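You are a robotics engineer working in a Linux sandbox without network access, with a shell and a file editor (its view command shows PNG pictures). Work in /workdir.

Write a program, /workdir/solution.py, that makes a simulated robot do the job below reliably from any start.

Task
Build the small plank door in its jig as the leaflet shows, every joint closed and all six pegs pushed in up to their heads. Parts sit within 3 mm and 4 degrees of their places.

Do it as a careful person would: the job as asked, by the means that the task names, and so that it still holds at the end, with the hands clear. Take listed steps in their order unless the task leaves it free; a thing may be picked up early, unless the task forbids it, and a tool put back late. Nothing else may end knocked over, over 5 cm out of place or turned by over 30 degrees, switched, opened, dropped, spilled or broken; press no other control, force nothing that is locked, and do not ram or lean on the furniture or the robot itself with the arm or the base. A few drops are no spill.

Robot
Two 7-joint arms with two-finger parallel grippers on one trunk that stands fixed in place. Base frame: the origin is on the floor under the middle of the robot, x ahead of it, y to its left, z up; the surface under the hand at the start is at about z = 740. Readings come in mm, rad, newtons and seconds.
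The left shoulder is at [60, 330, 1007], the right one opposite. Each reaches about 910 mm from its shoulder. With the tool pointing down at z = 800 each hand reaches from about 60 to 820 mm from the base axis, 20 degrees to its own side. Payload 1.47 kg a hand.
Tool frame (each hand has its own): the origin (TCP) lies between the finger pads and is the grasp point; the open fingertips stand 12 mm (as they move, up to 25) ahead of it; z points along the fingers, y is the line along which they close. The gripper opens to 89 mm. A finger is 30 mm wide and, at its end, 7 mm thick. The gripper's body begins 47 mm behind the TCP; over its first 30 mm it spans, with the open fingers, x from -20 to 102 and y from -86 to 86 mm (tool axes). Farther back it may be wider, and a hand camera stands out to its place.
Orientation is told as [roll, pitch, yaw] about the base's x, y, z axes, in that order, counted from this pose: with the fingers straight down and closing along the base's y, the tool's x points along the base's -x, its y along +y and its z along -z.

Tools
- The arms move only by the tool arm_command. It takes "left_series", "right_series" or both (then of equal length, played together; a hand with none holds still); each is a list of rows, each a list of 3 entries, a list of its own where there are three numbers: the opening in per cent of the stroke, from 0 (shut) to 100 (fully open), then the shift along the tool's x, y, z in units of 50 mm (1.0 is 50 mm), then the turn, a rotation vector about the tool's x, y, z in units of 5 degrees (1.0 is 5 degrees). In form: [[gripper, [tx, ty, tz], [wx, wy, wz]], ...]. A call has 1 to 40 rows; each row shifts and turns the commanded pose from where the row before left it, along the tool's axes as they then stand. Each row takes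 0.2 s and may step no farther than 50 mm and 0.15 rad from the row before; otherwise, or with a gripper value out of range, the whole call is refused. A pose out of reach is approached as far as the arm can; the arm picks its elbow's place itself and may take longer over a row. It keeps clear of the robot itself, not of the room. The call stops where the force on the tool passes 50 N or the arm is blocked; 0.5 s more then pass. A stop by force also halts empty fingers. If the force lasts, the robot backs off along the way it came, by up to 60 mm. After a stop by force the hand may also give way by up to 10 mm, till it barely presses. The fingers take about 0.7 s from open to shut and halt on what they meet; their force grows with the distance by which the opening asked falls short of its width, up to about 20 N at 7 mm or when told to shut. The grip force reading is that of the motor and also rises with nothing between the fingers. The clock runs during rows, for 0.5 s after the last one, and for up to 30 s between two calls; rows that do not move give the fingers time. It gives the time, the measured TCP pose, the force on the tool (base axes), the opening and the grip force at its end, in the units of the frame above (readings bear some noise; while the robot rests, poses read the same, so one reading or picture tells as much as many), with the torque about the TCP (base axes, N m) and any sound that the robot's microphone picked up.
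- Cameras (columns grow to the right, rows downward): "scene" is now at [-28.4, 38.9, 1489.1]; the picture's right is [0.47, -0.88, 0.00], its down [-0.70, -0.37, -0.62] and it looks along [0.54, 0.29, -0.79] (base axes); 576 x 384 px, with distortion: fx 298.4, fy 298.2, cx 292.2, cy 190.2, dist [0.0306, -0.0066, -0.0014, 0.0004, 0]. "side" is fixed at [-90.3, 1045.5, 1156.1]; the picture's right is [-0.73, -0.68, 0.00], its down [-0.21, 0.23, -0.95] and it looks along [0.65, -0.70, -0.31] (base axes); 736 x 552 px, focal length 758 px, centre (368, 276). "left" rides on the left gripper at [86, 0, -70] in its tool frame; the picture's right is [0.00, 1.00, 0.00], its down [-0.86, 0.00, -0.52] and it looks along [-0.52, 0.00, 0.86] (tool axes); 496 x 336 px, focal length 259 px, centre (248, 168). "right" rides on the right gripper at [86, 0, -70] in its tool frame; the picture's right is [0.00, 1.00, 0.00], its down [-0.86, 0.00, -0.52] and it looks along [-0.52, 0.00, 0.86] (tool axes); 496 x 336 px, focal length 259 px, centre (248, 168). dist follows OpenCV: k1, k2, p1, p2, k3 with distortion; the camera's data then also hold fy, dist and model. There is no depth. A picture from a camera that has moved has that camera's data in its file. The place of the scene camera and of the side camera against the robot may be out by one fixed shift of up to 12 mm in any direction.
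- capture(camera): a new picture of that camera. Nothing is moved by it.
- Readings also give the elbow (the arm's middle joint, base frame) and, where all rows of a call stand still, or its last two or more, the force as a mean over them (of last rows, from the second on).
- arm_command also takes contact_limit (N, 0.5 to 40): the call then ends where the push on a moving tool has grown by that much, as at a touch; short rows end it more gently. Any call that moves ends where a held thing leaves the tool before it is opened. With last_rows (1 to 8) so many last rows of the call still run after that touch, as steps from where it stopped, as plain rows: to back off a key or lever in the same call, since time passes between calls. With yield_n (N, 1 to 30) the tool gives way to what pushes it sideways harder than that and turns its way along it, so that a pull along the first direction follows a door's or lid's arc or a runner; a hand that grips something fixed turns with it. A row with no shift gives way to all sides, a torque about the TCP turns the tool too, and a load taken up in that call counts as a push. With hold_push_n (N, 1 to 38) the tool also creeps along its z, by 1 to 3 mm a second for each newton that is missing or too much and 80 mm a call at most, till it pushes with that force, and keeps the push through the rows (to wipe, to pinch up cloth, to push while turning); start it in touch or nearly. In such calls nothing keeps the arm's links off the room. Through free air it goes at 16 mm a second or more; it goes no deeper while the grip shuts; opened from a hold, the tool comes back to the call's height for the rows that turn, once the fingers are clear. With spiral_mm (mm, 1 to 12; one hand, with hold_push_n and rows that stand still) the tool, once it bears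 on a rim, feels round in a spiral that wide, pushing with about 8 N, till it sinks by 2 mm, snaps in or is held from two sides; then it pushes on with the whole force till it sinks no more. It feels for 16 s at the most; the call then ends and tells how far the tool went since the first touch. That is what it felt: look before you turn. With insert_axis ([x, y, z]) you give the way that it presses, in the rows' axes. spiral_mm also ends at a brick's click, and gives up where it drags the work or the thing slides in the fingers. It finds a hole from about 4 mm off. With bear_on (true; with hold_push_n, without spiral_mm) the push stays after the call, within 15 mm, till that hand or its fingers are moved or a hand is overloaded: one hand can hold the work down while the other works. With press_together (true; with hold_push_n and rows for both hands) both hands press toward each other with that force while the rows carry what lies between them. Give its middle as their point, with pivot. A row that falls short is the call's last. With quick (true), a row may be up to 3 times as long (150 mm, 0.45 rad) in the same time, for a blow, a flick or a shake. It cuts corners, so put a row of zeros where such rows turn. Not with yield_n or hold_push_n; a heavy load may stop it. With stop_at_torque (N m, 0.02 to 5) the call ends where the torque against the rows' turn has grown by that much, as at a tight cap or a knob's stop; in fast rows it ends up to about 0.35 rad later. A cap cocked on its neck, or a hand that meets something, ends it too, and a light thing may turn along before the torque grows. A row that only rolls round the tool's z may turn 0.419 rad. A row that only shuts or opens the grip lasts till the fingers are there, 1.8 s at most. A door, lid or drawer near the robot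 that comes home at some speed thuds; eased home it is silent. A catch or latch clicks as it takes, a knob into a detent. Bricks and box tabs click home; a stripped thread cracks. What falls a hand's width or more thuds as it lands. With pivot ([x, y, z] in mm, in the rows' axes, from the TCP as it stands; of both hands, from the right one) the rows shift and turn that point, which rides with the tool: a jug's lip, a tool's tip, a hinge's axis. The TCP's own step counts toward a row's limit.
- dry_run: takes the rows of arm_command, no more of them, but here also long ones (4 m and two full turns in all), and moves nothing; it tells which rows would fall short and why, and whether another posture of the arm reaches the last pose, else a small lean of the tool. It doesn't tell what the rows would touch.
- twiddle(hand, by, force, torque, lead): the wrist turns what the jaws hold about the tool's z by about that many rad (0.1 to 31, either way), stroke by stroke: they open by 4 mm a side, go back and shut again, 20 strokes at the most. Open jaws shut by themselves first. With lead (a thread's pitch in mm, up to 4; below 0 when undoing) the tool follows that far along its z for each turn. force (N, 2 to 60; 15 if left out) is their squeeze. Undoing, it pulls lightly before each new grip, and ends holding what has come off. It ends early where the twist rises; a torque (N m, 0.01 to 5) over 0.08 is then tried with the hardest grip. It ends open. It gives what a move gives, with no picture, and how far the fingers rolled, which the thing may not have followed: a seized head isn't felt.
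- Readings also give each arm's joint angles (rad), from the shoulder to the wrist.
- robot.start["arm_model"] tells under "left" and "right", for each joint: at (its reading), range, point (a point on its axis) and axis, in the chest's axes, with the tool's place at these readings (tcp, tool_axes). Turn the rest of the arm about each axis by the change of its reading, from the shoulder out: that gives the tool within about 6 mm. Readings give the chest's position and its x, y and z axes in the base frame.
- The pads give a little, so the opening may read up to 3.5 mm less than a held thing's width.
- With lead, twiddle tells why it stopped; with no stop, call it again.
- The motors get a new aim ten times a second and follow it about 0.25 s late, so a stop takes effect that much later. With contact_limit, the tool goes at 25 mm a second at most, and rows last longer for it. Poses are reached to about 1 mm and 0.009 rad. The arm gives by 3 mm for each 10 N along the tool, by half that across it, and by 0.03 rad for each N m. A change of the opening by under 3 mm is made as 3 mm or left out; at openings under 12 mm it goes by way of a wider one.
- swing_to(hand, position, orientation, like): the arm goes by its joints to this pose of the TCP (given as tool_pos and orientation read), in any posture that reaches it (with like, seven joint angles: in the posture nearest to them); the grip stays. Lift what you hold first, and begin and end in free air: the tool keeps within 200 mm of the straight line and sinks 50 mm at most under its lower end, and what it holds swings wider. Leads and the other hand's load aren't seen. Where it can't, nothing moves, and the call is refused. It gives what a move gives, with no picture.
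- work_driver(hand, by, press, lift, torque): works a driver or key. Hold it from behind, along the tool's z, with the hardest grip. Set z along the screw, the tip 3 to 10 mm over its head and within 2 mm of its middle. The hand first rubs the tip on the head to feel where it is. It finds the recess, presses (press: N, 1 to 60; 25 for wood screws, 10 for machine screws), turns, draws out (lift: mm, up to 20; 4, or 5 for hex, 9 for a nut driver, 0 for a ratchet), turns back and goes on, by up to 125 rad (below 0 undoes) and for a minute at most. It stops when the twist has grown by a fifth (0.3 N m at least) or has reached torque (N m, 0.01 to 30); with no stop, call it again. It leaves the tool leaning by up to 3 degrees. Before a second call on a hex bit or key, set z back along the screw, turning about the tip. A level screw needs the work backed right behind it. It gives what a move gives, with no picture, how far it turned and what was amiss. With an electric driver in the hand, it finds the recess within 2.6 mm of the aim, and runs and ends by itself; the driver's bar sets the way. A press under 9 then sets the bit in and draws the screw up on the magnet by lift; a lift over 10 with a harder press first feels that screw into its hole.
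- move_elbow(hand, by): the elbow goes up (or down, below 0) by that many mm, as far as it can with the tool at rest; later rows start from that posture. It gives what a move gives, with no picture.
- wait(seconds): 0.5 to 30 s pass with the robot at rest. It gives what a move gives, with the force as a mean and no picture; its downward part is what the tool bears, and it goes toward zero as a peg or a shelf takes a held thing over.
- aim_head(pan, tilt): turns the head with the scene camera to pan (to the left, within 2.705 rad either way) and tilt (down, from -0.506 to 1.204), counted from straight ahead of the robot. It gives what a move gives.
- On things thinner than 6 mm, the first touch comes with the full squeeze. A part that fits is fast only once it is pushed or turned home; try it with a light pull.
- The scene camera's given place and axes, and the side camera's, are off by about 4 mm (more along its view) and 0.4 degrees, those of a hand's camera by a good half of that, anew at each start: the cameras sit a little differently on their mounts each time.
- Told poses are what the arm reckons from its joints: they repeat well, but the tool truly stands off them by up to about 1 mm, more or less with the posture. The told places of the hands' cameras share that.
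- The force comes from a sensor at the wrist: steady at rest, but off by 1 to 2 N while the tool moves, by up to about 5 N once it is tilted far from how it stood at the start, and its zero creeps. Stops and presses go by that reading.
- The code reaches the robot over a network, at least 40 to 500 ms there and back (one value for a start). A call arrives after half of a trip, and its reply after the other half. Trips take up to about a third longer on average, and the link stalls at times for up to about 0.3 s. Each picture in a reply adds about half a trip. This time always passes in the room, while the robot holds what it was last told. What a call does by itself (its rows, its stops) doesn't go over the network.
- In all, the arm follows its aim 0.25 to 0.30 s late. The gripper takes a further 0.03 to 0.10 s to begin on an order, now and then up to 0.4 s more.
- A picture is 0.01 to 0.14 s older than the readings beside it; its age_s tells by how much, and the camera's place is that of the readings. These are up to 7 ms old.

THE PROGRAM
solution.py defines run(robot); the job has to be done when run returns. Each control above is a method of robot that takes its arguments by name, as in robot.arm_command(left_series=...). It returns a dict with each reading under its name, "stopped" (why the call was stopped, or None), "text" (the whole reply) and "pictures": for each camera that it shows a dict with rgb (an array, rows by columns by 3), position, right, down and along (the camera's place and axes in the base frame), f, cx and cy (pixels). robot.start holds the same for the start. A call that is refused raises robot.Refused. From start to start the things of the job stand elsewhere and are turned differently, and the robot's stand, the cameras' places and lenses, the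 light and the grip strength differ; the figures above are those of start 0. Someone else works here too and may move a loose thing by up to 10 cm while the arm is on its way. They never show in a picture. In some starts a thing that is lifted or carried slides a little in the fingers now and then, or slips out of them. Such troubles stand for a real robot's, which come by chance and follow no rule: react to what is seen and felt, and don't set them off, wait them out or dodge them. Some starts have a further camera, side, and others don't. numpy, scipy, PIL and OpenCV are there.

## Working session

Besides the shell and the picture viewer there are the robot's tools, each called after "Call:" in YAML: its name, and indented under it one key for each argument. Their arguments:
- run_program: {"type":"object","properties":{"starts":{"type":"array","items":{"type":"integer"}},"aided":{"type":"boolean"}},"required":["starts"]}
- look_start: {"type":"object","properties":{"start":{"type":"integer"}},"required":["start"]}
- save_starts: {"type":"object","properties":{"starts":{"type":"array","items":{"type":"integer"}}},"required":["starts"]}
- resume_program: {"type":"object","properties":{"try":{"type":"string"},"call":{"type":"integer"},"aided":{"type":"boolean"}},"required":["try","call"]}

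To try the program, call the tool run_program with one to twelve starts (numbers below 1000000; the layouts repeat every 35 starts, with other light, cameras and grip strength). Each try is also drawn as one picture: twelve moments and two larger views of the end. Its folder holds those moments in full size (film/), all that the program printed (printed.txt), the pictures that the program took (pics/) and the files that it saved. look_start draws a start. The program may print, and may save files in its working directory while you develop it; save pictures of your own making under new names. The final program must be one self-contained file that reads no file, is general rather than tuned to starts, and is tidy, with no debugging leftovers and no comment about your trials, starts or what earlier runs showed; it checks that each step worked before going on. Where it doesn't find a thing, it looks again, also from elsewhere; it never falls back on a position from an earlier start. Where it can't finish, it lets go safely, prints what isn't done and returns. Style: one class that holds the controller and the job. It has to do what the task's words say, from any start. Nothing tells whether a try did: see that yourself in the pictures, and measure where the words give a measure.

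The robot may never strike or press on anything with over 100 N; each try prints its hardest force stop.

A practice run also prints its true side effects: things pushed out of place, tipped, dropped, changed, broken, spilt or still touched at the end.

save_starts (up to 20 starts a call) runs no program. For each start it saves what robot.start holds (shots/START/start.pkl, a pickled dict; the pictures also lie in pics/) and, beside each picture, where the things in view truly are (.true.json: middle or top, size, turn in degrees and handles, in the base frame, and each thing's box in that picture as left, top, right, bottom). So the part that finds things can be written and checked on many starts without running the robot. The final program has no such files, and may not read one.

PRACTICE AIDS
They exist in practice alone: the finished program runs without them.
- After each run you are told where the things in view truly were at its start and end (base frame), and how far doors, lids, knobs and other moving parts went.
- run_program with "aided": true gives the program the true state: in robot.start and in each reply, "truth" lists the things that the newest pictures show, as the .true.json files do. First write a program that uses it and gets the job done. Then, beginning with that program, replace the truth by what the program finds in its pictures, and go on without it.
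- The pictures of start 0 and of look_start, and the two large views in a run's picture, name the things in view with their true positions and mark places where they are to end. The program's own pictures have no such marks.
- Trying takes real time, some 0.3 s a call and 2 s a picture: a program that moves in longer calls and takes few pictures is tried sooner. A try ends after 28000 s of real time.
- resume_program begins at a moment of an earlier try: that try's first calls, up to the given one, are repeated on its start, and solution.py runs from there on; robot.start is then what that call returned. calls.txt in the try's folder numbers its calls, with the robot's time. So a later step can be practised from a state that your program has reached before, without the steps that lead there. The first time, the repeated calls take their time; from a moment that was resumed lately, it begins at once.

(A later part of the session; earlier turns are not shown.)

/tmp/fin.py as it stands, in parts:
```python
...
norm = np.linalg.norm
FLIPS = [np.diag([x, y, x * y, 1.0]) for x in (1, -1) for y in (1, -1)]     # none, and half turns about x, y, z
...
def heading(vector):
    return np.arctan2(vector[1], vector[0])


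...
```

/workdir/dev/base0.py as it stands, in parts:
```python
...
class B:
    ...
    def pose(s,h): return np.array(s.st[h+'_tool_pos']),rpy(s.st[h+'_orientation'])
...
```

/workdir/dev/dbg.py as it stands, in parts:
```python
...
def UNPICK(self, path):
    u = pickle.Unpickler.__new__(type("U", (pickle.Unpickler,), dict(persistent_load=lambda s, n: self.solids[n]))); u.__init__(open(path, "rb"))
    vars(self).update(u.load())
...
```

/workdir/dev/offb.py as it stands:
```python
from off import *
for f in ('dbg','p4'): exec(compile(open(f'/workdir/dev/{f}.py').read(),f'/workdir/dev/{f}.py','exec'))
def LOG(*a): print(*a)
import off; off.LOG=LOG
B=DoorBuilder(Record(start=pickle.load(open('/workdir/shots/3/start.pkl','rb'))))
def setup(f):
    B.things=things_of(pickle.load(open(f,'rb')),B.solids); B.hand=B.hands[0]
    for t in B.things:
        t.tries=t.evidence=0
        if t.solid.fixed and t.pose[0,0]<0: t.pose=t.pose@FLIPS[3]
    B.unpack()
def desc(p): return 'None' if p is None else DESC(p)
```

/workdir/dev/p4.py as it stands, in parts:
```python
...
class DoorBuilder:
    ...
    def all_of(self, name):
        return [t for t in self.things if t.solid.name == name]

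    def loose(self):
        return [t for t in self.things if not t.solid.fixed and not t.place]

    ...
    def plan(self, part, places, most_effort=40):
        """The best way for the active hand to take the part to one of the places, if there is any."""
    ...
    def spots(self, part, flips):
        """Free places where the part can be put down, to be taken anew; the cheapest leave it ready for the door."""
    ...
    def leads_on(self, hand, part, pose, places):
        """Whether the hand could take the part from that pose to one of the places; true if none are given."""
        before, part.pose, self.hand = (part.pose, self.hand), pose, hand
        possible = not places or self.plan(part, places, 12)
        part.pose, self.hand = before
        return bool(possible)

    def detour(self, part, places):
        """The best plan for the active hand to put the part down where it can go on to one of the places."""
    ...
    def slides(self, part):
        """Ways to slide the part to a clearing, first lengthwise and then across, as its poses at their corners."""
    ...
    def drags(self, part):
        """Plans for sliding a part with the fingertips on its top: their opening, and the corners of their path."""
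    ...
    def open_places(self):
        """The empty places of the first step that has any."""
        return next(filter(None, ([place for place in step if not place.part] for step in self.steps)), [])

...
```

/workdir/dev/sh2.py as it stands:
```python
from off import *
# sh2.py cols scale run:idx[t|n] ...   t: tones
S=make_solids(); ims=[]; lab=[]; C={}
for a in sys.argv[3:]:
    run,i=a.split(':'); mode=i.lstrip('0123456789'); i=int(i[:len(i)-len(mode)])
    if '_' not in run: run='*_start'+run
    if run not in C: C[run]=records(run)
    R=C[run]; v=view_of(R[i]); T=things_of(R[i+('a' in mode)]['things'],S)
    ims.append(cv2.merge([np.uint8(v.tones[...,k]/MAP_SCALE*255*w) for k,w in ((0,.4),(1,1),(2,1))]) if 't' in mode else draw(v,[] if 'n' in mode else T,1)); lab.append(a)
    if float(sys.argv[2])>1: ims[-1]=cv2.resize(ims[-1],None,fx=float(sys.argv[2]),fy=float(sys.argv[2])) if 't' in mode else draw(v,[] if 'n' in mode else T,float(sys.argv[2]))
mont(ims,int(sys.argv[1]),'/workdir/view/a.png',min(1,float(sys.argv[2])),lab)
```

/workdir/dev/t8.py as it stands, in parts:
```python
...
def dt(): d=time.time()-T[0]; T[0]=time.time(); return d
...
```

Call:
run_program:
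  starts: [48,58,60,63,69,59,39,41,47,51,35,37]

```text
start 48: the program ran to its end; ended at 1687 s after 745 calls; force stops 0; side effects: none; picture: runs/020_start48/film.png
truly, at the start (base frame, mm): door stile middle [729.0, 249.0, 760.0], turned 90.0 degrees; door stile middle [401.0, 236.0, 760.0], turned -88.0 degrees; end rail middle [731.0, 593.0, 751.0], turned -136.0 degrees; middle rail middle [483.0, 227.0, 751.0], turned -6.0 degrees; end rail middle [548.0, 414.0, 762.0], turned 55.0 degrees; door board middle [562.0, -80.0, 781.0], turned -90.0 degrees; door board middle [602.0, -80.0, 781.0], turned -90.0 degrees; door board middle [642.0, -80.0, 781.0], turned -90.0 degrees; door board middle [682.0, -80.0, 781.0], turned -90.0 degrees; oak peg middle [470.0, 579.0, 767.0], turned -90.0 degrees; oak peg middle [470.0, 541.0, 767.0], turned -90.0 degrees; oak peg middle [470.0, 503.0, 767.0], turned -90.0 degrees; oak peg middle [470.0, -41.0, 767.0], turned -90.0 degrees; oak peg middle [470.0, -79.0, 767.0], turned -90.0 degrees; oak peg middle [470.0, -117.0, 767.0], turned -90.0 degrees; brass lever middle [570.0, -250.0, 759.0], turned -90.0 degrees
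truly, at the end (base frame, mm): door stile middle [622.0, 240.0, 790.0], turned 90.0 degrees; door stile middle [622.0, 240.0, 950.0], turned 90.0 degrees; end rail middle [622.0, 75.0, 870.0], turned 90.0 degrees; middle rail middle [622.0, 240.0, 870.0], turned -90.0 degrees; end rail middle [622.0, 405.0, 870.0], turned -90.0 degrees; door board middle [622.0, 324.0, 836.0], turned -90.0 degrees; door board middle [622.0, 154.0, 836.0], turned -90.0 degrees; door board middle [622.0, 324.0, 902.0], turned -90.0 degrees; door board middle [622.0, 155.0, 902.0], turned -90.0 degrees; oak peg middle [618.0, 405.0, 952.0], turned -90.0 degrees; oak peg middle [618.0, 240.0, 952.0], turned -90.0 degrees; oak peg middle [619.0, 75.0, 952.0], turned -90.0 degrees; oak peg middle [618.0, 239.0, 786.0], turned -90.0 degrees; oak peg middle [618.0, 75.0, 786.0], turned -90.0 degrees; oak peg middle [618.0, 405.0, 786.0], turned -90.0 degrees; dead bolt middle [422.0, -548.0, 747.0], turned -90.0 degrees

start 58: the program ran to its end; ended at 1828 s after 733 calls; force stops 0; side effects: none; picture: runs/020_start58/film.png
truly, at the start (base frame, mm): 
truly, at the end (base frame, mm): door stile middle [671.0, 291.0, 790.0], turned -90.0 degrees; door stile middle [672.0, 290.0, 950.0], turned 90.0 degrees; end rail middle [672.0, 456.0, 870.0], turned -90.0 degrees; middle rail middle [672.0, 291.0, 870.0], turned 90.0 degrees; end rail middle [672.0, 125.0, 870.0], turned 90.0 degrees; door board middle [672.0, 375.0, 836.0], turned 90.0 degrees; door board middle [672.0, 205.0, 836.0], turned -90.0 degrees; door board middle [672.0, 205.0, 902.0], turned 90.0 degrees; door board middle [672.0, 376.0, 902.0], turned 90.0 degrees; oak peg middle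 [668.0, 456.0, 786.0], turned -90.0 degrees; oak peg middle [668.0, 290.0, 786.0], turned -90.0 degrees; oak peg middle [668.0, 125.0, 786.0], turned -90.0 degrees; oak peg middle [669.0, 290.0, 952.0], turned -90.0 degrees; oak peg middle [669.0, 456.0, 952.0], turned -90.0 degrees; oak peg middle [668.0, 125.0, 952.0], turned -90.0 degrees; dead bolt middle [472.0, -498.0, 747.0], turned -90.0 degrees

start 60: the program ran to its end; ended at 1564 s after 705 calls; force stops 0; side effects: none; picture: runs/020_start60/film.png
truly, at the start (base frame, mm): 
truly, at the end (base frame, mm): door stile middle [521.0, 241.0, 790.0], turned 90.0 degrees; door stile middle [522.0, 240.0, 950.0], turned 90.0 degrees; end rail middle [522.0, 76.0, 870.0], turned 90.0 degrees; middle rail middle [522.0, 241.0, 870.0], turned -90.0 degrees; end rail middle [522.0, 405.0, 870.0], turned -90.0 degrees; door board middle [522.0, 155.0, 836.0], turned 90.0 degrees; door board middle [522.0, 326.0, 836.0], turned -90.0 degrees; door board middle [522.0, 326.0, 902.0], turned 90.0 degrees; door board middle [522.0, 155.0, 902.0], turned -90.0 degrees; oak peg middle [518.0, 405.0, 786.0], turned -90.0 degrees; oak peg middle [519.0, 405.0, 952.0], turned -90.0 degrees; oak peg middle [519.0, 75.0, 952.0], turned -90.0 degrees; oak peg middle [518.0, 240.0, 786.0], turned -90.0 degrees; oak peg middle [518.0, 75.0, 787.0], turned -90.0 degrees; oak peg middle [519.0, 240.0, 952.0], turned -90.0 degrees; dead bolt middle [322.0, -548.0, 747.0], turned -90.0 degrees

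start 63: the program ran to its end; ended at 1709 s after 702 calls; force stops 0; side effects: none; picture: runs/020_start63/film.png
truly, at the start (base frame, mm): 
truly, at the end (base frame, mm): door stile middle [572.0, 340.0, 790.0], turned -90.0 degrees; door stile middle [572.0, 340.0, 950.0], turned -90.0 degrees; end rail middle [572.0, 175.0, 870.0], turned 90.0 degrees; middle rail middle [572.0, 340.0, 870.0], turned -90.0 degrees; end rail middle [572.0, 505.0, 870.0], turned -90.0 degrees; door board middle [572.0, 425.0, 836.0], turned 90.0 degrees; door board middle [572.0, 255.0, 836.0], turned -90.0 degrees; door board middle [572.0, 425.0, 902.0], turned -90.0 degrees; door board middle [572.0, 254.0, 902.0], turned -90.0 degrees; oak peg middle [568.0, 505.0, 786.0], turned -90.0 degrees; oak peg middle [568.0, 340.0, 786.0], turned -91.0 degrees; oak peg middle [569.0, 505.0, 952.0], turned -90.0 degrees; oak peg middle [569.0, 175.0, 952.0], turned -90.0 degrees; oak peg middle [569.0, 340.0, 952.0], turned -90.0 degrees; oak peg middle [568.0, 176.0, 786.0], turned -91.0 degrees; dead bolt middle [372.0, -448.0, 747.0], turned -90.0 degrees

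start 69: the program ran to its end; ended at 1520 s after 719 calls; force stops 0; side effects: none; picture: runs/020_start69/film.png
truly, at the start (base frame, mm): 
truly, at the end (base frame, mm): door stile middle [622.0, 340.0, 790.0], turned 90.0 degrees; door stile middle [622.0, 340.0, 950.0], turned 90.0 degrees; end rail middle [622.0, 505.0, 870.0], turned -89.0 degrees; middle rail middle [622.0, 340.0, 870.0], turned 90.0 degrees; end rail middle [622.0, 175.0, 870.0], turned 90.0 degrees; door board middle [622.0, 255.0, 836.0], turned -90.0 degrees; door board middle [622.0, 425.0, 836.0], turned -90.0 degrees; door board middle [622.0, 256.0, 902.0], turned 90.0 degrees; door board middle [622.0, 425.0, 902.0], turned 90.0 degrees; oak peg middle [618.0, 175.0, 786.0], turned -90.0 degrees; oak peg middle [618.0, 504.0, 786.0], turned -90.0 degrees; oak peg middle [618.0, 340.0, 787.0], turned -90.0 degrees; oak peg middle [619.0, 341.0, 952.0], turned -90.0 degrees; oak peg middle [618.0, 505.0, 952.0], turned -90.0 degrees; oak peg middle [619.0, 175.0, 952.0], turned -90.0 degrees; dead bolt middle [422.0, -448.0, 747.0], turned -90.0 degrees

start 59: the program ran to its end; ended at 2231 s after 922 calls; force stops 0; side effects: none; picture: runs/020_start59/film.png
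truly, at the start (base frame, mm): door stile middle [540.0, 263.0, 760.0], turned -95.0 degrees; door stile middle [456.0, 306.0, 760.0], turned -87.0 degrees; end rail middle [770.0, 430.0, 776.0], turned -149.0 degrees; middle rail middle [766.0, 439.0, 754.0], turned 30.0 degrees; end rail middle [771.0, 713.0, 751.0], turned -149.0 degrees; door board middle [612.0, -30.0, 781.0], turned -90.0 degrees; door board middle [652.0, -30.0, 781.0], turned -90.0 degrees; door board middle [692.0, -30.0, 781.0], turned -90.0 degrees; door board middle [732.0, -30.0, 781.0], turned -90.0 degrees; oak peg middle [520.0, 629.0, 767.0], turned -90.0 degrees; oak peg middle [520.0, 591.0, 767.0], turned -90.0 degrees; oak peg middle [520.0, 553.0, 767.0], turned -90.0 degrees; oak peg middle [520.0, 9.0, 767.0], turned -90.0 degrees; oak peg middle [520.0, -29.0, 767.0], turned -90.0 degrees; oak peg middle [520.0, -67.0, 767.0], turned -90.0 degrees; brass lever middle [620.0, -200.0, 759.0], turned -90.0 degrees
truly, at the end (base frame, mm): door stile middle [672.0, 290.0, 790.0], turned -90.0 degrees; door stile middle [672.0, 291.0, 950.0], turned 90.0 degrees; end rail middle [672.0, 126.0, 870.0], turned 90.0 degrees; middle rail middle [672.0, 291.0, 870.0], turned -90.0 degrees; end rail middle [672.0, 455.0, 870.0], turned -90.0 degrees; door board middle [672.0, 375.0, 836.0], turned -90.0 degrees; door board middle [672.0, 205.0, 836.0], turned -90.0 degrees; door board middle [672.0, 375.0, 902.0], turned -90.0 degrees; door board middle [672.0, 205.0, 902.0], turned -90.0 degrees; oak peg middle [668.0, 455.0, 786.0], turned -90.0 degrees; oak peg middle [668.0, 126.0, 786.0], turned -90.0 degrees; oak peg middle [668.0, 290.0, 786.0], turned -90.0 degrees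; oak peg middle [669.0, 456.0, 952.0], turned -90.0 degrees; oak peg middle [669.0, 125.0, 952.0], turned -90.0 degrees; oak peg middle [669.0, 291.0, 952.0], turned -90.0 degrees; dead bolt middle [472.0, -498.0, 747.0], turned -90.0 degrees

start 39: the program ran to its end; ended at 1006 s after 334 calls; force stops 0; side effects: none; picture: runs/020_start39/film.png
truly, at the start (base frame, mm): 
truly, at the end (base frame, mm): 
Not done: end rail, board, board, board, board, stile, peg, peg, peg, peg, peg, peg (no part can be taken)

start 41: the program ran to its end; ended at 1772 s after 833 calls; force stops 0; side effects: none; picture: runs/020_start41/film.png
truly, at the start (base frame, mm): door stile middle [589.0, 224.0, 760.0], turned -90.0 degrees; door stile middle [449.0, 328.0, 760.0], turned -84.0 degrees; end rail middle [633.0, 687.0, 751.0], turned 93.0 degrees; middle rail middle [774.0, 300.0, 754.0], turned -141.0 degrees; end rail middle [799.0, 526.0, 751.0], turned 152.0 degrees; door board middle [612.0, -80.0, 781.0], turned -90.0 degrees; door board middle [652.0, -80.0, 781.0], turned -90.0 degrees; door board middle [692.0, -80.0, 781.0], turned -90.0 degrees; door board middle [732.0, -80.0, 781.0], turned -90.0 degrees; oak peg middle [520.0, 579.0, 767.0], turned -90.0 degrees; oak peg middle [520.0, 541.0, 767.0], turned -90.0 degrees; oak peg middle [520.0, 503.0, 767.0], turned -90.0 degrees; oak peg middle [520.0, -41.0, 767.0], turned -90.0 degrees; oak peg middle [520.0, -79.0, 767.0], turned -90.0 degrees; oak peg middle [520.0, -117.0, 767.0], turned -90.0 degrees; dead bolt middle [472.0, -548.0, 747.0], turned -90.0 degrees
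truly, at the end (base frame, mm): door stile middle [671.0, 240.0, 790.0], turned 90.0 degrees; door stile middle [672.0, 241.0, 950.0], turned 90.0 degrees; end rail middle [672.0, 75.0, 870.0], turned 90.0 degrees; middle rail middle [672.0, 240.0, 870.0], turned 90.0 degrees; end rail middle [672.0, 406.0, 870.0], turned -90.0 degrees; door board middle [672.0, 325.0, 836.0], turned -90.0 degrees; door board middle [672.0, 155.0, 836.0], turned -90.0 degrees; door board middle [672.0, 155.0, 902.0], turned -90.0 degrees; door board middle [672.0, 325.0, 902.0], turned -90.0 degrees; oak peg middle [668.0, 406.0, 786.0], turned -90.0 degrees; oak peg middle [668.0, 240.0, 786.0], turned -90.0 degrees; oak peg middle [668.0, 75.0, 786.0], turned -90.0 degrees; oak peg middle [669.0, 76.0, 952.0], turned -90.0 degrees; oak peg middle [669.0, 405.0, 952.0], turned -90.0 degrees; oak peg middle [669.0, 241.0, 953.0], turned -90.0 degrees; dead bolt middle [472.0, -548.0, 747.0], turned -90.0 degrees

start 47: the program ran to its end; ended at 1594 s after 747 calls; force stops 0; side effects: none; picture: runs/020_start47/film.png
truly, at the start (base frame, mm): door stile middle [455.0, 235.0, 760.0], turned -89.0 degrees; door stile middle [345.0, 225.0, 760.0], turned -87.0 degrees; end rail middle [472.0, 564.0, 754.0], turned -2.0 degrees; middle rail middle [608.0, 685.0, 751.0], turned 143.0 degrees; end rail middle [677.0, 488.0, 751.0], turned 162.0 degrees; door board middle [512.0, -80.0, 781.0], turned -90.0 degrees; door board middle [552.0, -80.0, 781.0], turned -90.0 degrees; door board middle [592.0, -80.0, 781.0], turned -90.0 degrees; door board middle [632.0, -80.0, 781.0], turned -90.0 degrees; oak peg middle [420.0, 579.0, 767.0], turned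 -90.0 degrees; oak peg middle [420.0, 541.0, 767.0], turned -90.0 degrees; oak peg middle [420.0, 503.0, 767.0], turned -90.0 degrees; oak peg middle [420.0, -41.0, 767.0], turned -90.0 degrees; oak peg middle [420.0, -79.0, 767.0], turned -90.0 degrees; oak peg middle [420.0, -117.0, 767.0], turned -90.0 degrees; brass lever middle [520.0, -249.0, 759.0], turned -90.0 degrees
truly, at the end (base frame, mm): door stile middle [571.0, 240.0, 790.0], turned -90.0 degrees; door stile middle [572.0, 240.0, 950.0], turned 90.0 degrees; end rail middle [572.0, 405.0, 870.0], turned -90.0 degrees; middle rail middle [572.0, 240.0, 870.0], turned 90.0 degrees; end rail middle [572.0, 75.0, 870.0], turned 89.0 degrees; door board middle [572.0, 325.0, 836.0], turned 90.0 degrees; door board middle [572.0, 155.0, 836.0], turned 90.0 degrees; door board middle [572.0, 325.0, 902.0], turned -90.0 degrees; door board middle [572.0, 155.0, 902.0], turned -90.0 degrees; oak peg middle [568.0, 405.0, 786.0], turned -90.0 degrees; oak peg middle [568.0, 239.0, 786.0], turned -90.0 degrees; oak peg middle [568.0, 75.0, 786.0], turned -90.0 degrees; oak peg middle [569.0, 240.0, 952.0], turned -90.0 degrees; oak peg middle [568.0, 75.0, 952.0], turned -90.0 degrees; oak peg middle [569.0, 405.0, 952.0], turned -90.0 degrees; dead bolt middle [372.0, -548.0, 747.0], turned -90.0 degrees

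start 51: the program ran to its end; ended at 1535 s after 740 calls; force stops 0; side effects: none; picture: runs/020_start51/film.png
truly, at the start (base frame, mm): door stile middle [526.0, 270.0, 760.0], turned 83.0 degrees; door stile middle [431.0, 239.0, 760.0], turned -89.0 degrees; end rail middle [793.0, 591.0, 751.0], turned 59.0 degrees; middle rail middle [527.0, 659.0, 751.0], turned 63.0 degrees; end rail middle [394.0, 566.0, 751.0], turned 1.0 degrees; door board middle [562.0, -80.0, 781.0], turned -90.0 degrees; door board middle [602.0, -80.0, 781.0], turned -90.0 degrees; door board middle [642.0, -80.0, 781.0], turned -90.0 degrees; door board middle [682.0, -80.0, 781.0], turned -90.0 degrees; oak peg middle [470.0, 579.0, 767.0], turned -90.0 degrees; oak peg middle [470.0, 541.0, 767.0], turned -90.0 degrees; oak peg middle [470.0, 503.0, 767.0], turned -90.0 degrees; oak peg middle [470.0, -41.0, 767.0], turned -90.0 degrees; oak peg middle [470.0, -79.0, 767.0], turned -90.0 degrees; oak peg middle [470.0, -117.0, 767.0], turned -90.0 degrees; brass lever middle [570.0, -250.0, 759.0], turned -90.0 degrees
truly, at the end (base frame, mm): door stile middle [622.0, 240.0, 790.0], turned 90.0 degrees; door stile middle [622.0, 240.0, 950.0], turned 90.0 degrees; end rail middle [622.0, 405.0, 870.0], turned -90.0 degrees; middle rail middle [622.0, 240.0, 870.0], turned 90.0 degrees; end rail middle [622.0, 75.0, 870.0], turned 90.0 degrees; door board middle [622.0, 154.0, 836.0], turned 90.0 degrees; door board middle [622.0, 325.0, 836.0], turned -90.0 degrees; door board middle [622.0, 325.0, 902.0], turned 90.0 degrees; door board middle [622.0, 156.0, 902.0], turned -90.0 degrees; oak peg middle [619.0, 240.0, 953.0], turned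 -90.0 degrees; oak peg middle [619.0, 405.0, 953.0], turned -90.0 degrees; oak peg middle [619.0, 75.0, 952.0], turned -90.0 degrees; oak peg middle [618.0, 240.0, 787.0], turned -90.0 degrees; oak peg middle [618.0, 405.0, 786.0], turned -90.0 degrees; oak peg middle [618.0, 75.0, 786.0], turned -90.0 degrees; dead bolt middle [422.0, -548.0, 747.0], turned -90.0 degrees

start 35: the program ran to its end; ended at 1834 s after 821 calls; force stops 0; side effects: none; picture: runs/020_start35/film.png
truly, at the start (base frame, mm): 
truly, at the end (base frame, mm): door stile middle [522.0, 340.0, 790.0], turned 90.0 degrees; door stile middle [522.0, 340.0, 950.0], turned -90.0 degrees; end rail middle [522.0, 175.0, 870.0], turned 90.0 degrees; middle rail middle [522.0, 340.0, 870.0], turned -90.0 degrees; end rail middle [522.0, 505.0, 870.0], turned -90.0 degrees; door board middle [522.0, 424.0, 836.0], turned 90.0 degrees; door board middle [522.0, 255.0, 836.0], turned -90.0 degrees; door board middle [522.0, 425.0, 902.0], turned -90.0 degrees; door board middle [522.0, 254.0, 902.0], turned 90.0 degrees; oak peg middle [519.0, 340.0, 952.0], turned -90.0 degrees; oak peg middle [519.0, 505.0, 952.0], turned -90.0 degrees; oak peg middle [519.0, 175.0, 952.0], turned -90.0 degrees; oak peg middle [518.0, 175.0, 786.0], turned -90.0 degrees; oak peg middle [518.0, 340.0, 786.0], turned -90.0 degrees; oak peg middle [518.0, 505.0, 786.0], turned -90.0 degrees; dead bolt middle [322.0, -448.0, 747.0], turned -90.0 degrees

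start 37: the program ran to its end; ended at 2654 s after 1216 calls; force stops 0; side effects: none; picture: runs/020_start37/film.png
truly, at the start (base frame, mm): door stile middle [438.0, 240.0, 760.0], turned 90.0 degrees; door stile middle [358.0, 306.0, 760.0], turned -90.0 degrees; end rail middle [705.0, 601.0, 751.0], turned -89.0 degrees; middle rail middle [751.0, 523.0, 810.0], turned -180.0 degrees; end rail middle [697.0, 396.0, 751.0], turned -23.0 degrees; door board middle [512.0, -80.0, 781.0], turned -90.0 degrees; door board middle [552.0, -80.0, 781.0], turned -90.0 degrees; door board middle [592.0, -80.0, 781.0], turned -90.0 degrees; door board middle [632.0, -80.0, 781.0], turned -90.0 degrees; oak peg middle [420.0, 579.0, 767.0], turned -90.0 degrees; oak peg middle [420.0, 541.0, 767.0], turned -90.0 degrees; oak peg middle [420.0, 503.0, 767.0], turned -90.0 degrees; oak peg middle [420.0, -41.0, 767.0], turned -90.0 degrees; oak peg middle [420.0, -79.0, 767.0], turned -90.0 degrees; oak peg middle [420.0, -117.0, 767.0], turned -90.0 degrees; brass lever middle [520.0, -249.0, 759.0], turned -90.0 degrees
truly, at the end (base frame, mm): door stile middle [571.0, 240.0, 790.0], turned 90.0 degrees; door stile middle [572.0, 240.0, 950.0], turned -90.0 degrees; end rail middle [572.0, 405.0, 870.0], turned -89.0 degrees; middle rail middle [572.0, 240.0, 870.0], turned 90.0 degrees; end rail middle [572.0, 75.0, 870.0], turned 90.0 degrees; door board middle [572.0, 154.0, 836.0], turned 90.0 degrees; door board middle [572.0, 325.0, 836.0], turned -90.0 degrees; door board middle [572.0, 155.0, 902.0], turned -90.0 degrees; door board middle [572.0, 325.0, 902.0], turned -90.0 degrees; oak peg middle [569.0, 240.0, 952.0],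 turned -90.0 degrees; oak peg middle [568.0, 405.0, 952.0], turned -90.0 degrees; oak peg middle [569.0, 75.0, 952.0], turned -90.0 degrees; oak peg middle [568.0, 404.0, 786.0], turned -90.0 degrees; oak peg middle [568.0, 240.0, 786.0], turned -90.0 degrees; oak peg middle [568.0, 74.0, 786.0], turned -90.0 degrees; dead bolt middle [372.0, -548.0, 747.0], turned -90.0 degrees
```

```bash
cd /workdir; python3 dev/sm.py '020_*'; grep -h rss runs/020_*/log.txt | awk '{printf $NF" "}'; grep -E "PLAN|PUSH|SETBACK|FAILTRACK|find.*rail|missing" runs/020_start39/log.txt | cut -c1-230 | head -30
```

```text
35: |S+.|M <499 v33 middle rail slipped out> |M+.|E+.|none|push|E <856 v68 end rail slipped out> |E+.|B++.|B++.|B++(1.0,2.4)|B++.|S+.|P+.|P+.|P+.|P+(1.2,6.8)p-19.1.|P+.|P+(1.1,5.5)p-16.4........ END 1957s cpu 220 calls 821
37: |S+(0.7,2.4)p0.2.|M++.|E <615 v46 is no way to the place of the end > |E <661 v50 end rail isn't where it was> <>|E+.|E <835 v73 is no way to the place of the end > |E<>.|E<>.|E<>.|E<>.|E<>.|E+.|B++(1.7,2.5)|B++.|B++(1.5,2.4)|B++(1.7,3.3)|S+(1.2,3.2)p1.1.|P+.|P+.|P <1787 v191 peg slipped out> |P+(0.7,8.1)p0.3.|Prrrrrrrrr <1968 v214 is no way to the place of the peg>  <1996 v216 peg isn't where it was> |Prrrrrrrrr <2072 v228 is no way to the place of the peg> |P++++++++(3.2,7.7)p-18.0.|P++.|P+(1.2,9.9)p-19.0.(2.4,2.6)(2.7,2.8)(2.4,2.6)...... END 2522s cpu 230 calls 1216
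39: |S+.|M+.|none|E+.|none <815 v53 part can be taken> |none<>|none<>|none<>|none<>|none<>|none<>|none<>|none<>|none<>|none<>|none<> END 1565s cpu 449 calls 334
41: |S+.|E+.|none|push|M+.|E+.|B++.|B++.|B++.|none|B+|B++.|S+.|P+(0.7,5.0)p-1.2.|P--+.|P+.|P+(1.1,9.4)p-19.0.|P+++(1.3,11.6)p-19.9. <1771 v184 arm didn't get to its goal> |P+........ END 1874s cpu 194 calls 833
47: |S+.|E+.|Mr+.|E+.|B++.|B++.|B++.|B++(1.2,2.4)|S+.|P+.|P+(0.6,3.3)p0.0.|P+(1.0,4.6)p0.1.|P+.|P+(1.7,11.0)p-19.5.|P+(1.3,9.2)p-19.5........ END 1740s cpu 177 calls 747
48: |E|S+.|E+.|E+.|M <749 v59 middle rail didn't come free> |M+.|B++.|B++.|B++.|B++.|S+.|P+.|P-+.|P+.|P+.|P+.|P+........ END 1878s cpu 203 calls 745
51: |S-+.|E+.|M+.|E+.|B++.|B++.|B++.|B++.|S <1125 v102 stile slipped out> |S+.|P+.|P+.|P+.|P+.|P+.|P+........ END 1763s cpu 187 calls 740
58: |E|S+.|M+.|E+.|E+.|B++.|B++.|B++.|B++.|S+.|P+.|P+.|P+.|P+.|P+.|P+........ END 1840s cpu 183 calls 733
59: missing |S+.g|none|push <688 v58 end rail isn't where it was> |E <753 v69 fingers didn't get the end rail> |E+.|M+.|E+.|B++.|B++.|B++.|none|B-+|B++.|S+.|P+.|P+(0.9,5.0)p-0.6.|P+.|P+.|P+(1.5,14.2)p-19.6.|P+........ END 2083s cpu 213 calls 922
60: |S+.|E+. <561 v38 arm didn't get to its goal> |E+.|M-+.|B++.|B++.|B++(1.3,2.7)|B++.|Sr+.|P+.|P+.|P+.|P+.|P+.|P+........ END 1749s cpu 218 calls 705
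63: |S+-+.|M+.|E+.|E+.|B++.|B++.|B++(1.1,2.3)|B++.|S+.|P+.|P+(2.6,-0.1)|P+.|P+.|P+.|P+.(1.4,1.7)(1.6,1.8)...... END 1765s cpu 184 calls 702
69: |S+.|E+.|E+.|M+.|B++.|B++.|B++.|B++(2.7,2.9)|S+.|P+.|P+.|P+.|P+(0.9,9.0)p-17.4.|P+.|P+(1.4,13.1)p-18.6........ END 1706s cpu 174 calls 719
330 338 368 343 282 308 276 386 368 332 356 306   356   find middle rail 0.68 0.68 [808.42 444.14 776.14]
  378   find end rail 0.75 0.75 [608.36 803.41 751.28]
  392   find end rail 0.71 0.71 [786.95 386.71 750.39]
  400 missing [] mount [ 1.1  -0.93 -6.71 -2.16  0.5   0.28]
  423 PLAN stile at [552. 318. 759.] -> [672. 341. 790.] cost -1.6 ease 0.70 w 22/36 pick [ -0.  -0. -81.] home [-0. -0. 90.] short 0 grip [ 0.  0. 12.] n40
  508 PLAN middle rail at [808. 444. 777.] -> [672. 341. 870.] cost 0.5 ease 0.49 w 50/64 pick [ -6. -37.  23.] home [   0.  -70. -180.] short 0 grip [-16.   0. -31.] n39
  603 PLAN none end rail [786.62 386.23 750.64]
  682 PLAN end rail at [608. 803. 751.] -> [671. 506. 870.] cost -0.2 ease 0.59 w 40/54 pick [ 4. -9. 21.] home [   0.  -80. -180.] short 0 grip [-18.   1.   5.] n48
  773 PLAN none end rail [786.45 386.11 751.09]
  815 SETBACK no part can be taken
  852 PLAN none end rail [786.79 386.06 750.9 ]
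  921 SETBACK no part can be taken
  943 PLAN none end rail [786.55 386.28 750.47]
 1001 SETBACK no part can be taken
 1019 PLAN none end rail [786.66 386.55 750.81]
 1053 SETBACK no part can be taken
 1078 PLAN none end rail [786.85 386.3  751.08]
 1120 SETBACK no part can be taken
 1146 PLAN none end rail [786.83 386.01 750.86]
 1188 SETBACK no part can be taken
 1212 PLAN none end rail [786.7 385.9 750.7]
 1277 SETBACK no part can be taken
 1296 PLAN none end rail [786.86 386.12 750.72]
 1333 SETBACK no part can be taken
 1357 PLAN none end rail [786.54 386.56 750.77]
 1393 SETBACK no part can be taken
 1425 PLAN none end rail [786.85 386.25 750.56]
 1462 SETBACK no part can be taken
 1481 PLAN none end rail [786.8  386.29 751.04]
 1509 SETBACK no part can be taken
```

```bash
cd /workdir/dev; grep CHECKPOINT ../runs/020_start39/log.txt | head -6; grep -hE "PLAN|PUSH" ../runs/01[6-9]_start4/log.txt | head -6 | cut -c1-230; python3 sh2.py 2 1.5 020_start39:47 020_start39:48 020_start39:36 020_start39:37
```

```text
    7 CHECKPOINT 0 view 0
  400 CHECKPOINT 68 view 20
  484 CHECKPOINT 103 view 30
  579 CHECKPOINT 140 view 39
  750 CHECKPOINT 184 view 50
  815 CHECKPOINT 196 view 54
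  373 PLAN stile at [553. 317. 760.] -> [672. 340. 789.] cost -1.7 ease 1.00 w 22/36 pick [-0. -0. 99.] home [  0.   0. -90.] short 0 grip [ 0.  0. 12.] n37
  454 PLAN middle rail at [809. 443. 776.] -> [672. 340. 869.] cost 0.3 ease 0.34 w 50/64 pick [ -17.   -9. -162.] home [   0.  -80. -180.] short 0 grip [-13.   0. -15.] n27
  549 PLAN none end rail [787.08 385.58 750.92]
  616 PLAN end rail at [609. 803. 751.] -> [672. 505. 869.] cost -0.2 ease 0.59 w 40/54 pick [ 4. -9. 21.] home [   0.  -80. -180.] short 0 grip [-17.   1.   5.] n48
  703 PLAN none end rail [787.27 385.28 750.8 ]
  770 PUSH end rail [787.38 385.24 750.4 ] [array([793.7 , 380.9 , 837.61]), array([793.7 , 380.9 , 787.61]), array([793.7 , 380.9 , 787.61]), array([789.93, 429.01, 787.61])] [ -9.78 -14.14 145.41] [ -1.4  -17.13 175.41]
```

View /workdir/view/a.png

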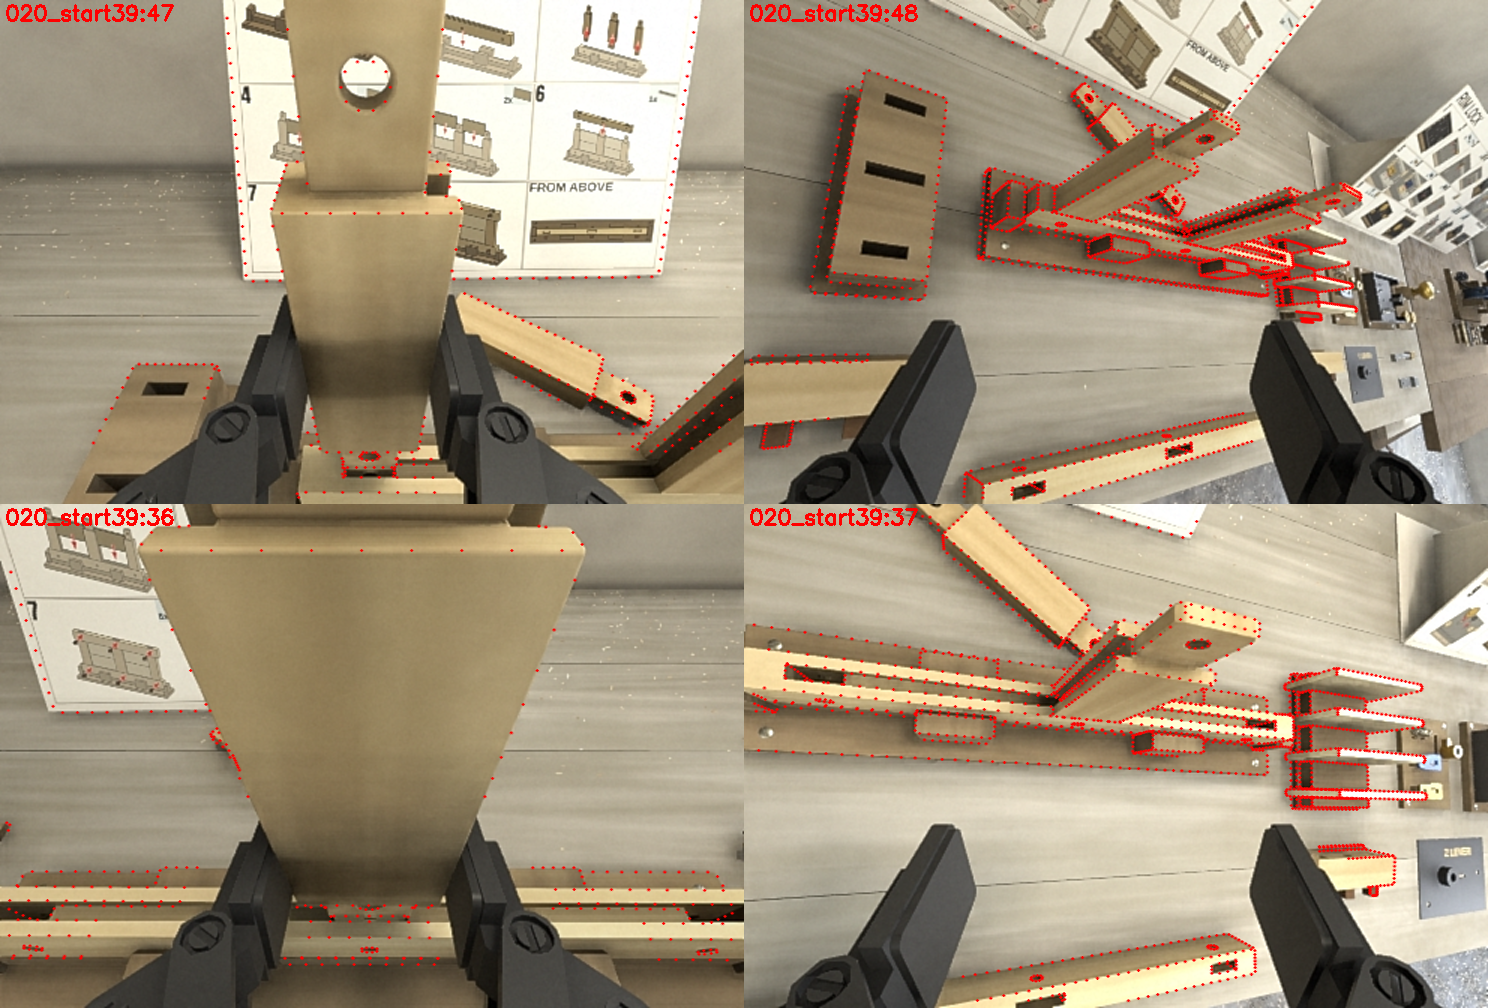

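```bash
cd /workdir/dev; cat > t32.py <<'EOF'
from t8 import *
for st in sys.argv[1:]:
    UNPICK(B,f'../runs/020_start39/state_{st}.pkl'); B.hand=B.hands[0]
    if st=='103': B.things=[t for t in B.things if t.solid.name!='middle rail']
    part=max([t for t in B.loose() if t.solid.name=='end rail'],key=lambda t:t.pose[0,3]); places=[p for p in B.open_places() if p.kind=='end rail']
    print(st,part.pose[:3,3],57*heading(part.pose[:,2]),B.all_of('leaflet')[0].pose[:3,3])
    print('plan',desc(B.plan(part,places)),dt())
    print('detour',desc(B.detour(part,places)),dt())
    print('slides',[np.r_[e[:2,3],57*heading(e[:,2]),norm((h-a)[:3,3])].round() for a,h,e in islice(B.slides(part),16)],dt())
    for p in islice(B.drags(part),6): print('  drag',p.end[:2,3],57*heading(p.end[:,2]),B.leads_on(B.hands[0],part,p.end,places),B.leads_on(B.hands[0],part,p.end,B.spots(part,FLIPS)),dt())
EOF
(python3 t32.py 103 > /tmp/a.txt &); python3 t32.py 140 184; cat /tmp/a.txt
```

```text
140 [786.46 386.58 751.34] -123.63425549702433 [874.78 422.28 740.24]
plan None 4.762637138366699
detour None 3.3514811992645264
slides [array([782., 431., -94.,   0.]), array([782., 331., -94.,   0.]), array([782., 481., -94.,   0.]), array([782., 231., -94.,   0.]), array([782., 281., -94.,   0.])] 0.2593729496002197
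  drag [781.59 430.83] -93.78911940254933 False False 6.264309406280518
  drag [781.52 480.83] -93.78911940254933 False False 6.5641374588012695
184 [786.62 386.23 750.64] -123.82323686327771 [874.78 422.28 740.24]
plan None 4.342600345611572
detour None 3.6547203063964844
slides [array([782., 431., -94.,   0.]), array([782., 331., -94.,   0.]), array([782., 481., -94.,   0.]), array([782., 281., -94.,   0.]), array([782., 231., -94.,   0.])] 0.25907421112060547
103 [786.89 386.72 750.56] -123.78667592702787 [874.78 422.28 740.24]
plan end rail at [787. 387. 751.] -> [672. 176. 870.] cost -0.3 ease 0.74 w 40/54 pick [ 8. -6. 56.] home [   0.  -80. -180.] short 0 grip [-19.   0.   5.] n39 0.6058187484741211
detour end rail at [787. 387. 751.] -> [532. 430. 751.] cost 0.4 ease 0.95 w 40/54 pick [ 8. -6. 56.] home [10. -0. 90.] short 0 grip [ 0. -4. 21.] n21 2.5832581520080566
slides [array([782., 431., -94.,   0.]), array([782., 331., -94.,   0.]), array([782., 481., -94.,   0.]), array([782., 281., -94.,   0.]), array([782., 231., -94.,   0.])] 0.38622593879699707
  drag [781.59 430.83] -93.94132827079343 True True 2.123762845993042
  drag [781.72 330.83] -93.94132827079343 False False 0.7889821529388428
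  drag [781.52 480.83] -93.94132827079343 True True 4.16780686378479
  drag [781.78 280.83] -93.94132827079343 False False 0.8483889102935791
  drag [781.85 230.83] -93.94132827079343 False False 0.8083157539367676
```

```bash
cd /workdir; grep -E "PLAN|PUSH|SETBACK|FAILTRACK|DRY|find.*rail" runs/020_start37/log.txt | cut -c1-330 | sed -n 6,34p
```

```text
  595 PLAN end rail at [706. 601. 751.] -> [573. 404. 871.] cost 0.2 ease 0.32 w 40/54 pick [   0.   -0. -179.] home [ -0. -90. 180.] short 0 grip [-18.  -1.  -8.] n70
  615 SETBACK there is no way to the place of the end rail
  645 PLAN end rail at [705. 601. 750.] -> [573. 404. 871.] cost 0.2 ease 0.32 w 40/54 pick [  -0.    0. -180.] home [ -0. -90. 180.] short 0 grip [-18.  -1.  -8.] n70
  661   FAILTRACK end rail 83 [0.09 0.02] [705.49 600.1  750.01] [ 0.02 -0.1   0.    0.06  0.01  0.  ]
  661 SETBACK the end rail isn't where it was
  674   FAILTRACK end rail 341 [ 0.    0.   -0.06] [706.38 600.32 749.03] [   1.     -0.31   -0.89 -178.82    0.22    0.47]
  674 SETBACK the end rail isn't where it was
  701   find end rail 0.74 0.74 [672.64 679.48 750.08]
  718 PLAN end rail at [697. 395. 750.] -> [573.  74. 871.] cost -0.3 ease 0.74 w 40/54 pick [ 0. -0. 67.] home [ -0. -90. 180.] short 0 grip [-18.  -1.  -9.] n47
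  814 PLAN end rail at [672. 680. 750.] -> [573. 404. 871.] cost 0.2 ease 0.35 w 40/54 pick [   0.    0. -179.] home [ -0. -90. 180.] short 0 grip [-19.  -1. -11.] n70
  835 SETBACK there is no way to the place of the end rail
  858 PLAN end rail at [672. 681. 750.] -> [573. 404. 871.] cost 0.2 ease 0.35 w 40/54 pick [   0.    0. -179.] home [ -0. -90. 180.] short 0 grip [-19.  -1. -11.] n70
  881 SETBACK there is no way to the place of the end rail
  921 PLAN end rail at [672. 681. 750.] -> [573. 404. 871.] cost 1.0 ease 0.36 w 40/54 pick [  -0.    0. -179.] home [ -0. -90. 180.] short 0 grip [-19.   0. -11.] n70
  943 SETBACK there is no way to the place of the end rail
  971 PLAN end rail at [673. 681. 750.] -> [573. 404. 871.] cost 1.0 ease 0.35 w 40/54 pick [  -0.    0. -179.] home [ -0. -90. 180.] short 0 grip [-19.  -0. -10.] n70
  987 SETBACK there is no way to the place of the end rail
 1015 PLAN end rail at [673. 682. 750.] -> [573. 404. 871.] cost 0.9 ease 0.36 w 40/54 pick [  -0.    0. -180.] home [ -0. -90. 180.] short 0 grip [-19.   0. -11.] n70
 1035 SETBACK there is no way to the place of the end rail
 1059 PLAN end rail at [672. 682. 749.] -> [573. 404. 871.] cost 1.1 ease 0.36 w 40/54 pick [   0.    0. -180.] home [ -0. -90. 180.] short 0 grip [-19.   1. -11.] n70
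 1076 SETBACK there is no way to the place of the end rail
 1100 PLAN end rail at [674. 683. 750.] -> [573. 404. 871.] cost 0.9 ease 1.00 w 40/54 pick [ -0. -60. 180.] home [  0.  30. 180.] short 0 grip [17.  0. 20.] n29
 1186 PLAN board at [512. -81. 780.] -> [573. 154. 837.] cost -0.3 ease 0.70 w 8/22 pick [ 10.   0. -90.] home [-10.  -0.  90.] short 24 grip [ 1.  4. 42.] n49
 1292 PLAN board at [552. -80. 780.] -> [573. 324. 837.] cost -0.4 ease 1.00 w 8/22 pick [ 10.   0. -90.] home [ 10.   0. -90.] short 24 grip [ 1. -4. 41.] n31
 1387 PLAN board at [592. -81. 780.] -> [573. 154. 903.] cost -1.4 ease 1.00 w 8/22 pick [ 0. -0. 90.] home [-0. -0. 90.] short 0 grip [ 1. -1. 18.] n25
 1477 PLAN board at [632. -80. 779.] -> [573. 324. 903.] cost -1.6 ease 0.62 w 8/22 pick [  0.   0. -90.] home [ -0.   0. -90.] short 0 grip [ 1. -0. 17.] n29
 1558 PLAN stile at [358. 306. 760.] -> [573. 239. 951.] cost -1.5 ease 0.76 w 22/36 pick [-10.   0.  90.] home [-10.   0.  90.] short 0 grip [ 1.  4. 10.] n24
 1648 PLAN peg at [ 420. -118.  768.] -> [570.  74. 788.] cost 1.5 ease 1.00 w 12/26 pick [ -0. -20.  -0.] home [ -0. -20.  -0.] short 0 grip [-34.   0.  12.] n21
 1717 PLAN peg at [420. -80. 768.] -> [570. 239. 788.] cost 1.5 ease 0.57 w 12/26 pick [ -0. -20.  -0.] home [ -0. -20.  -0.] short 0 grip [-34.  -1.  13.] n24
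```

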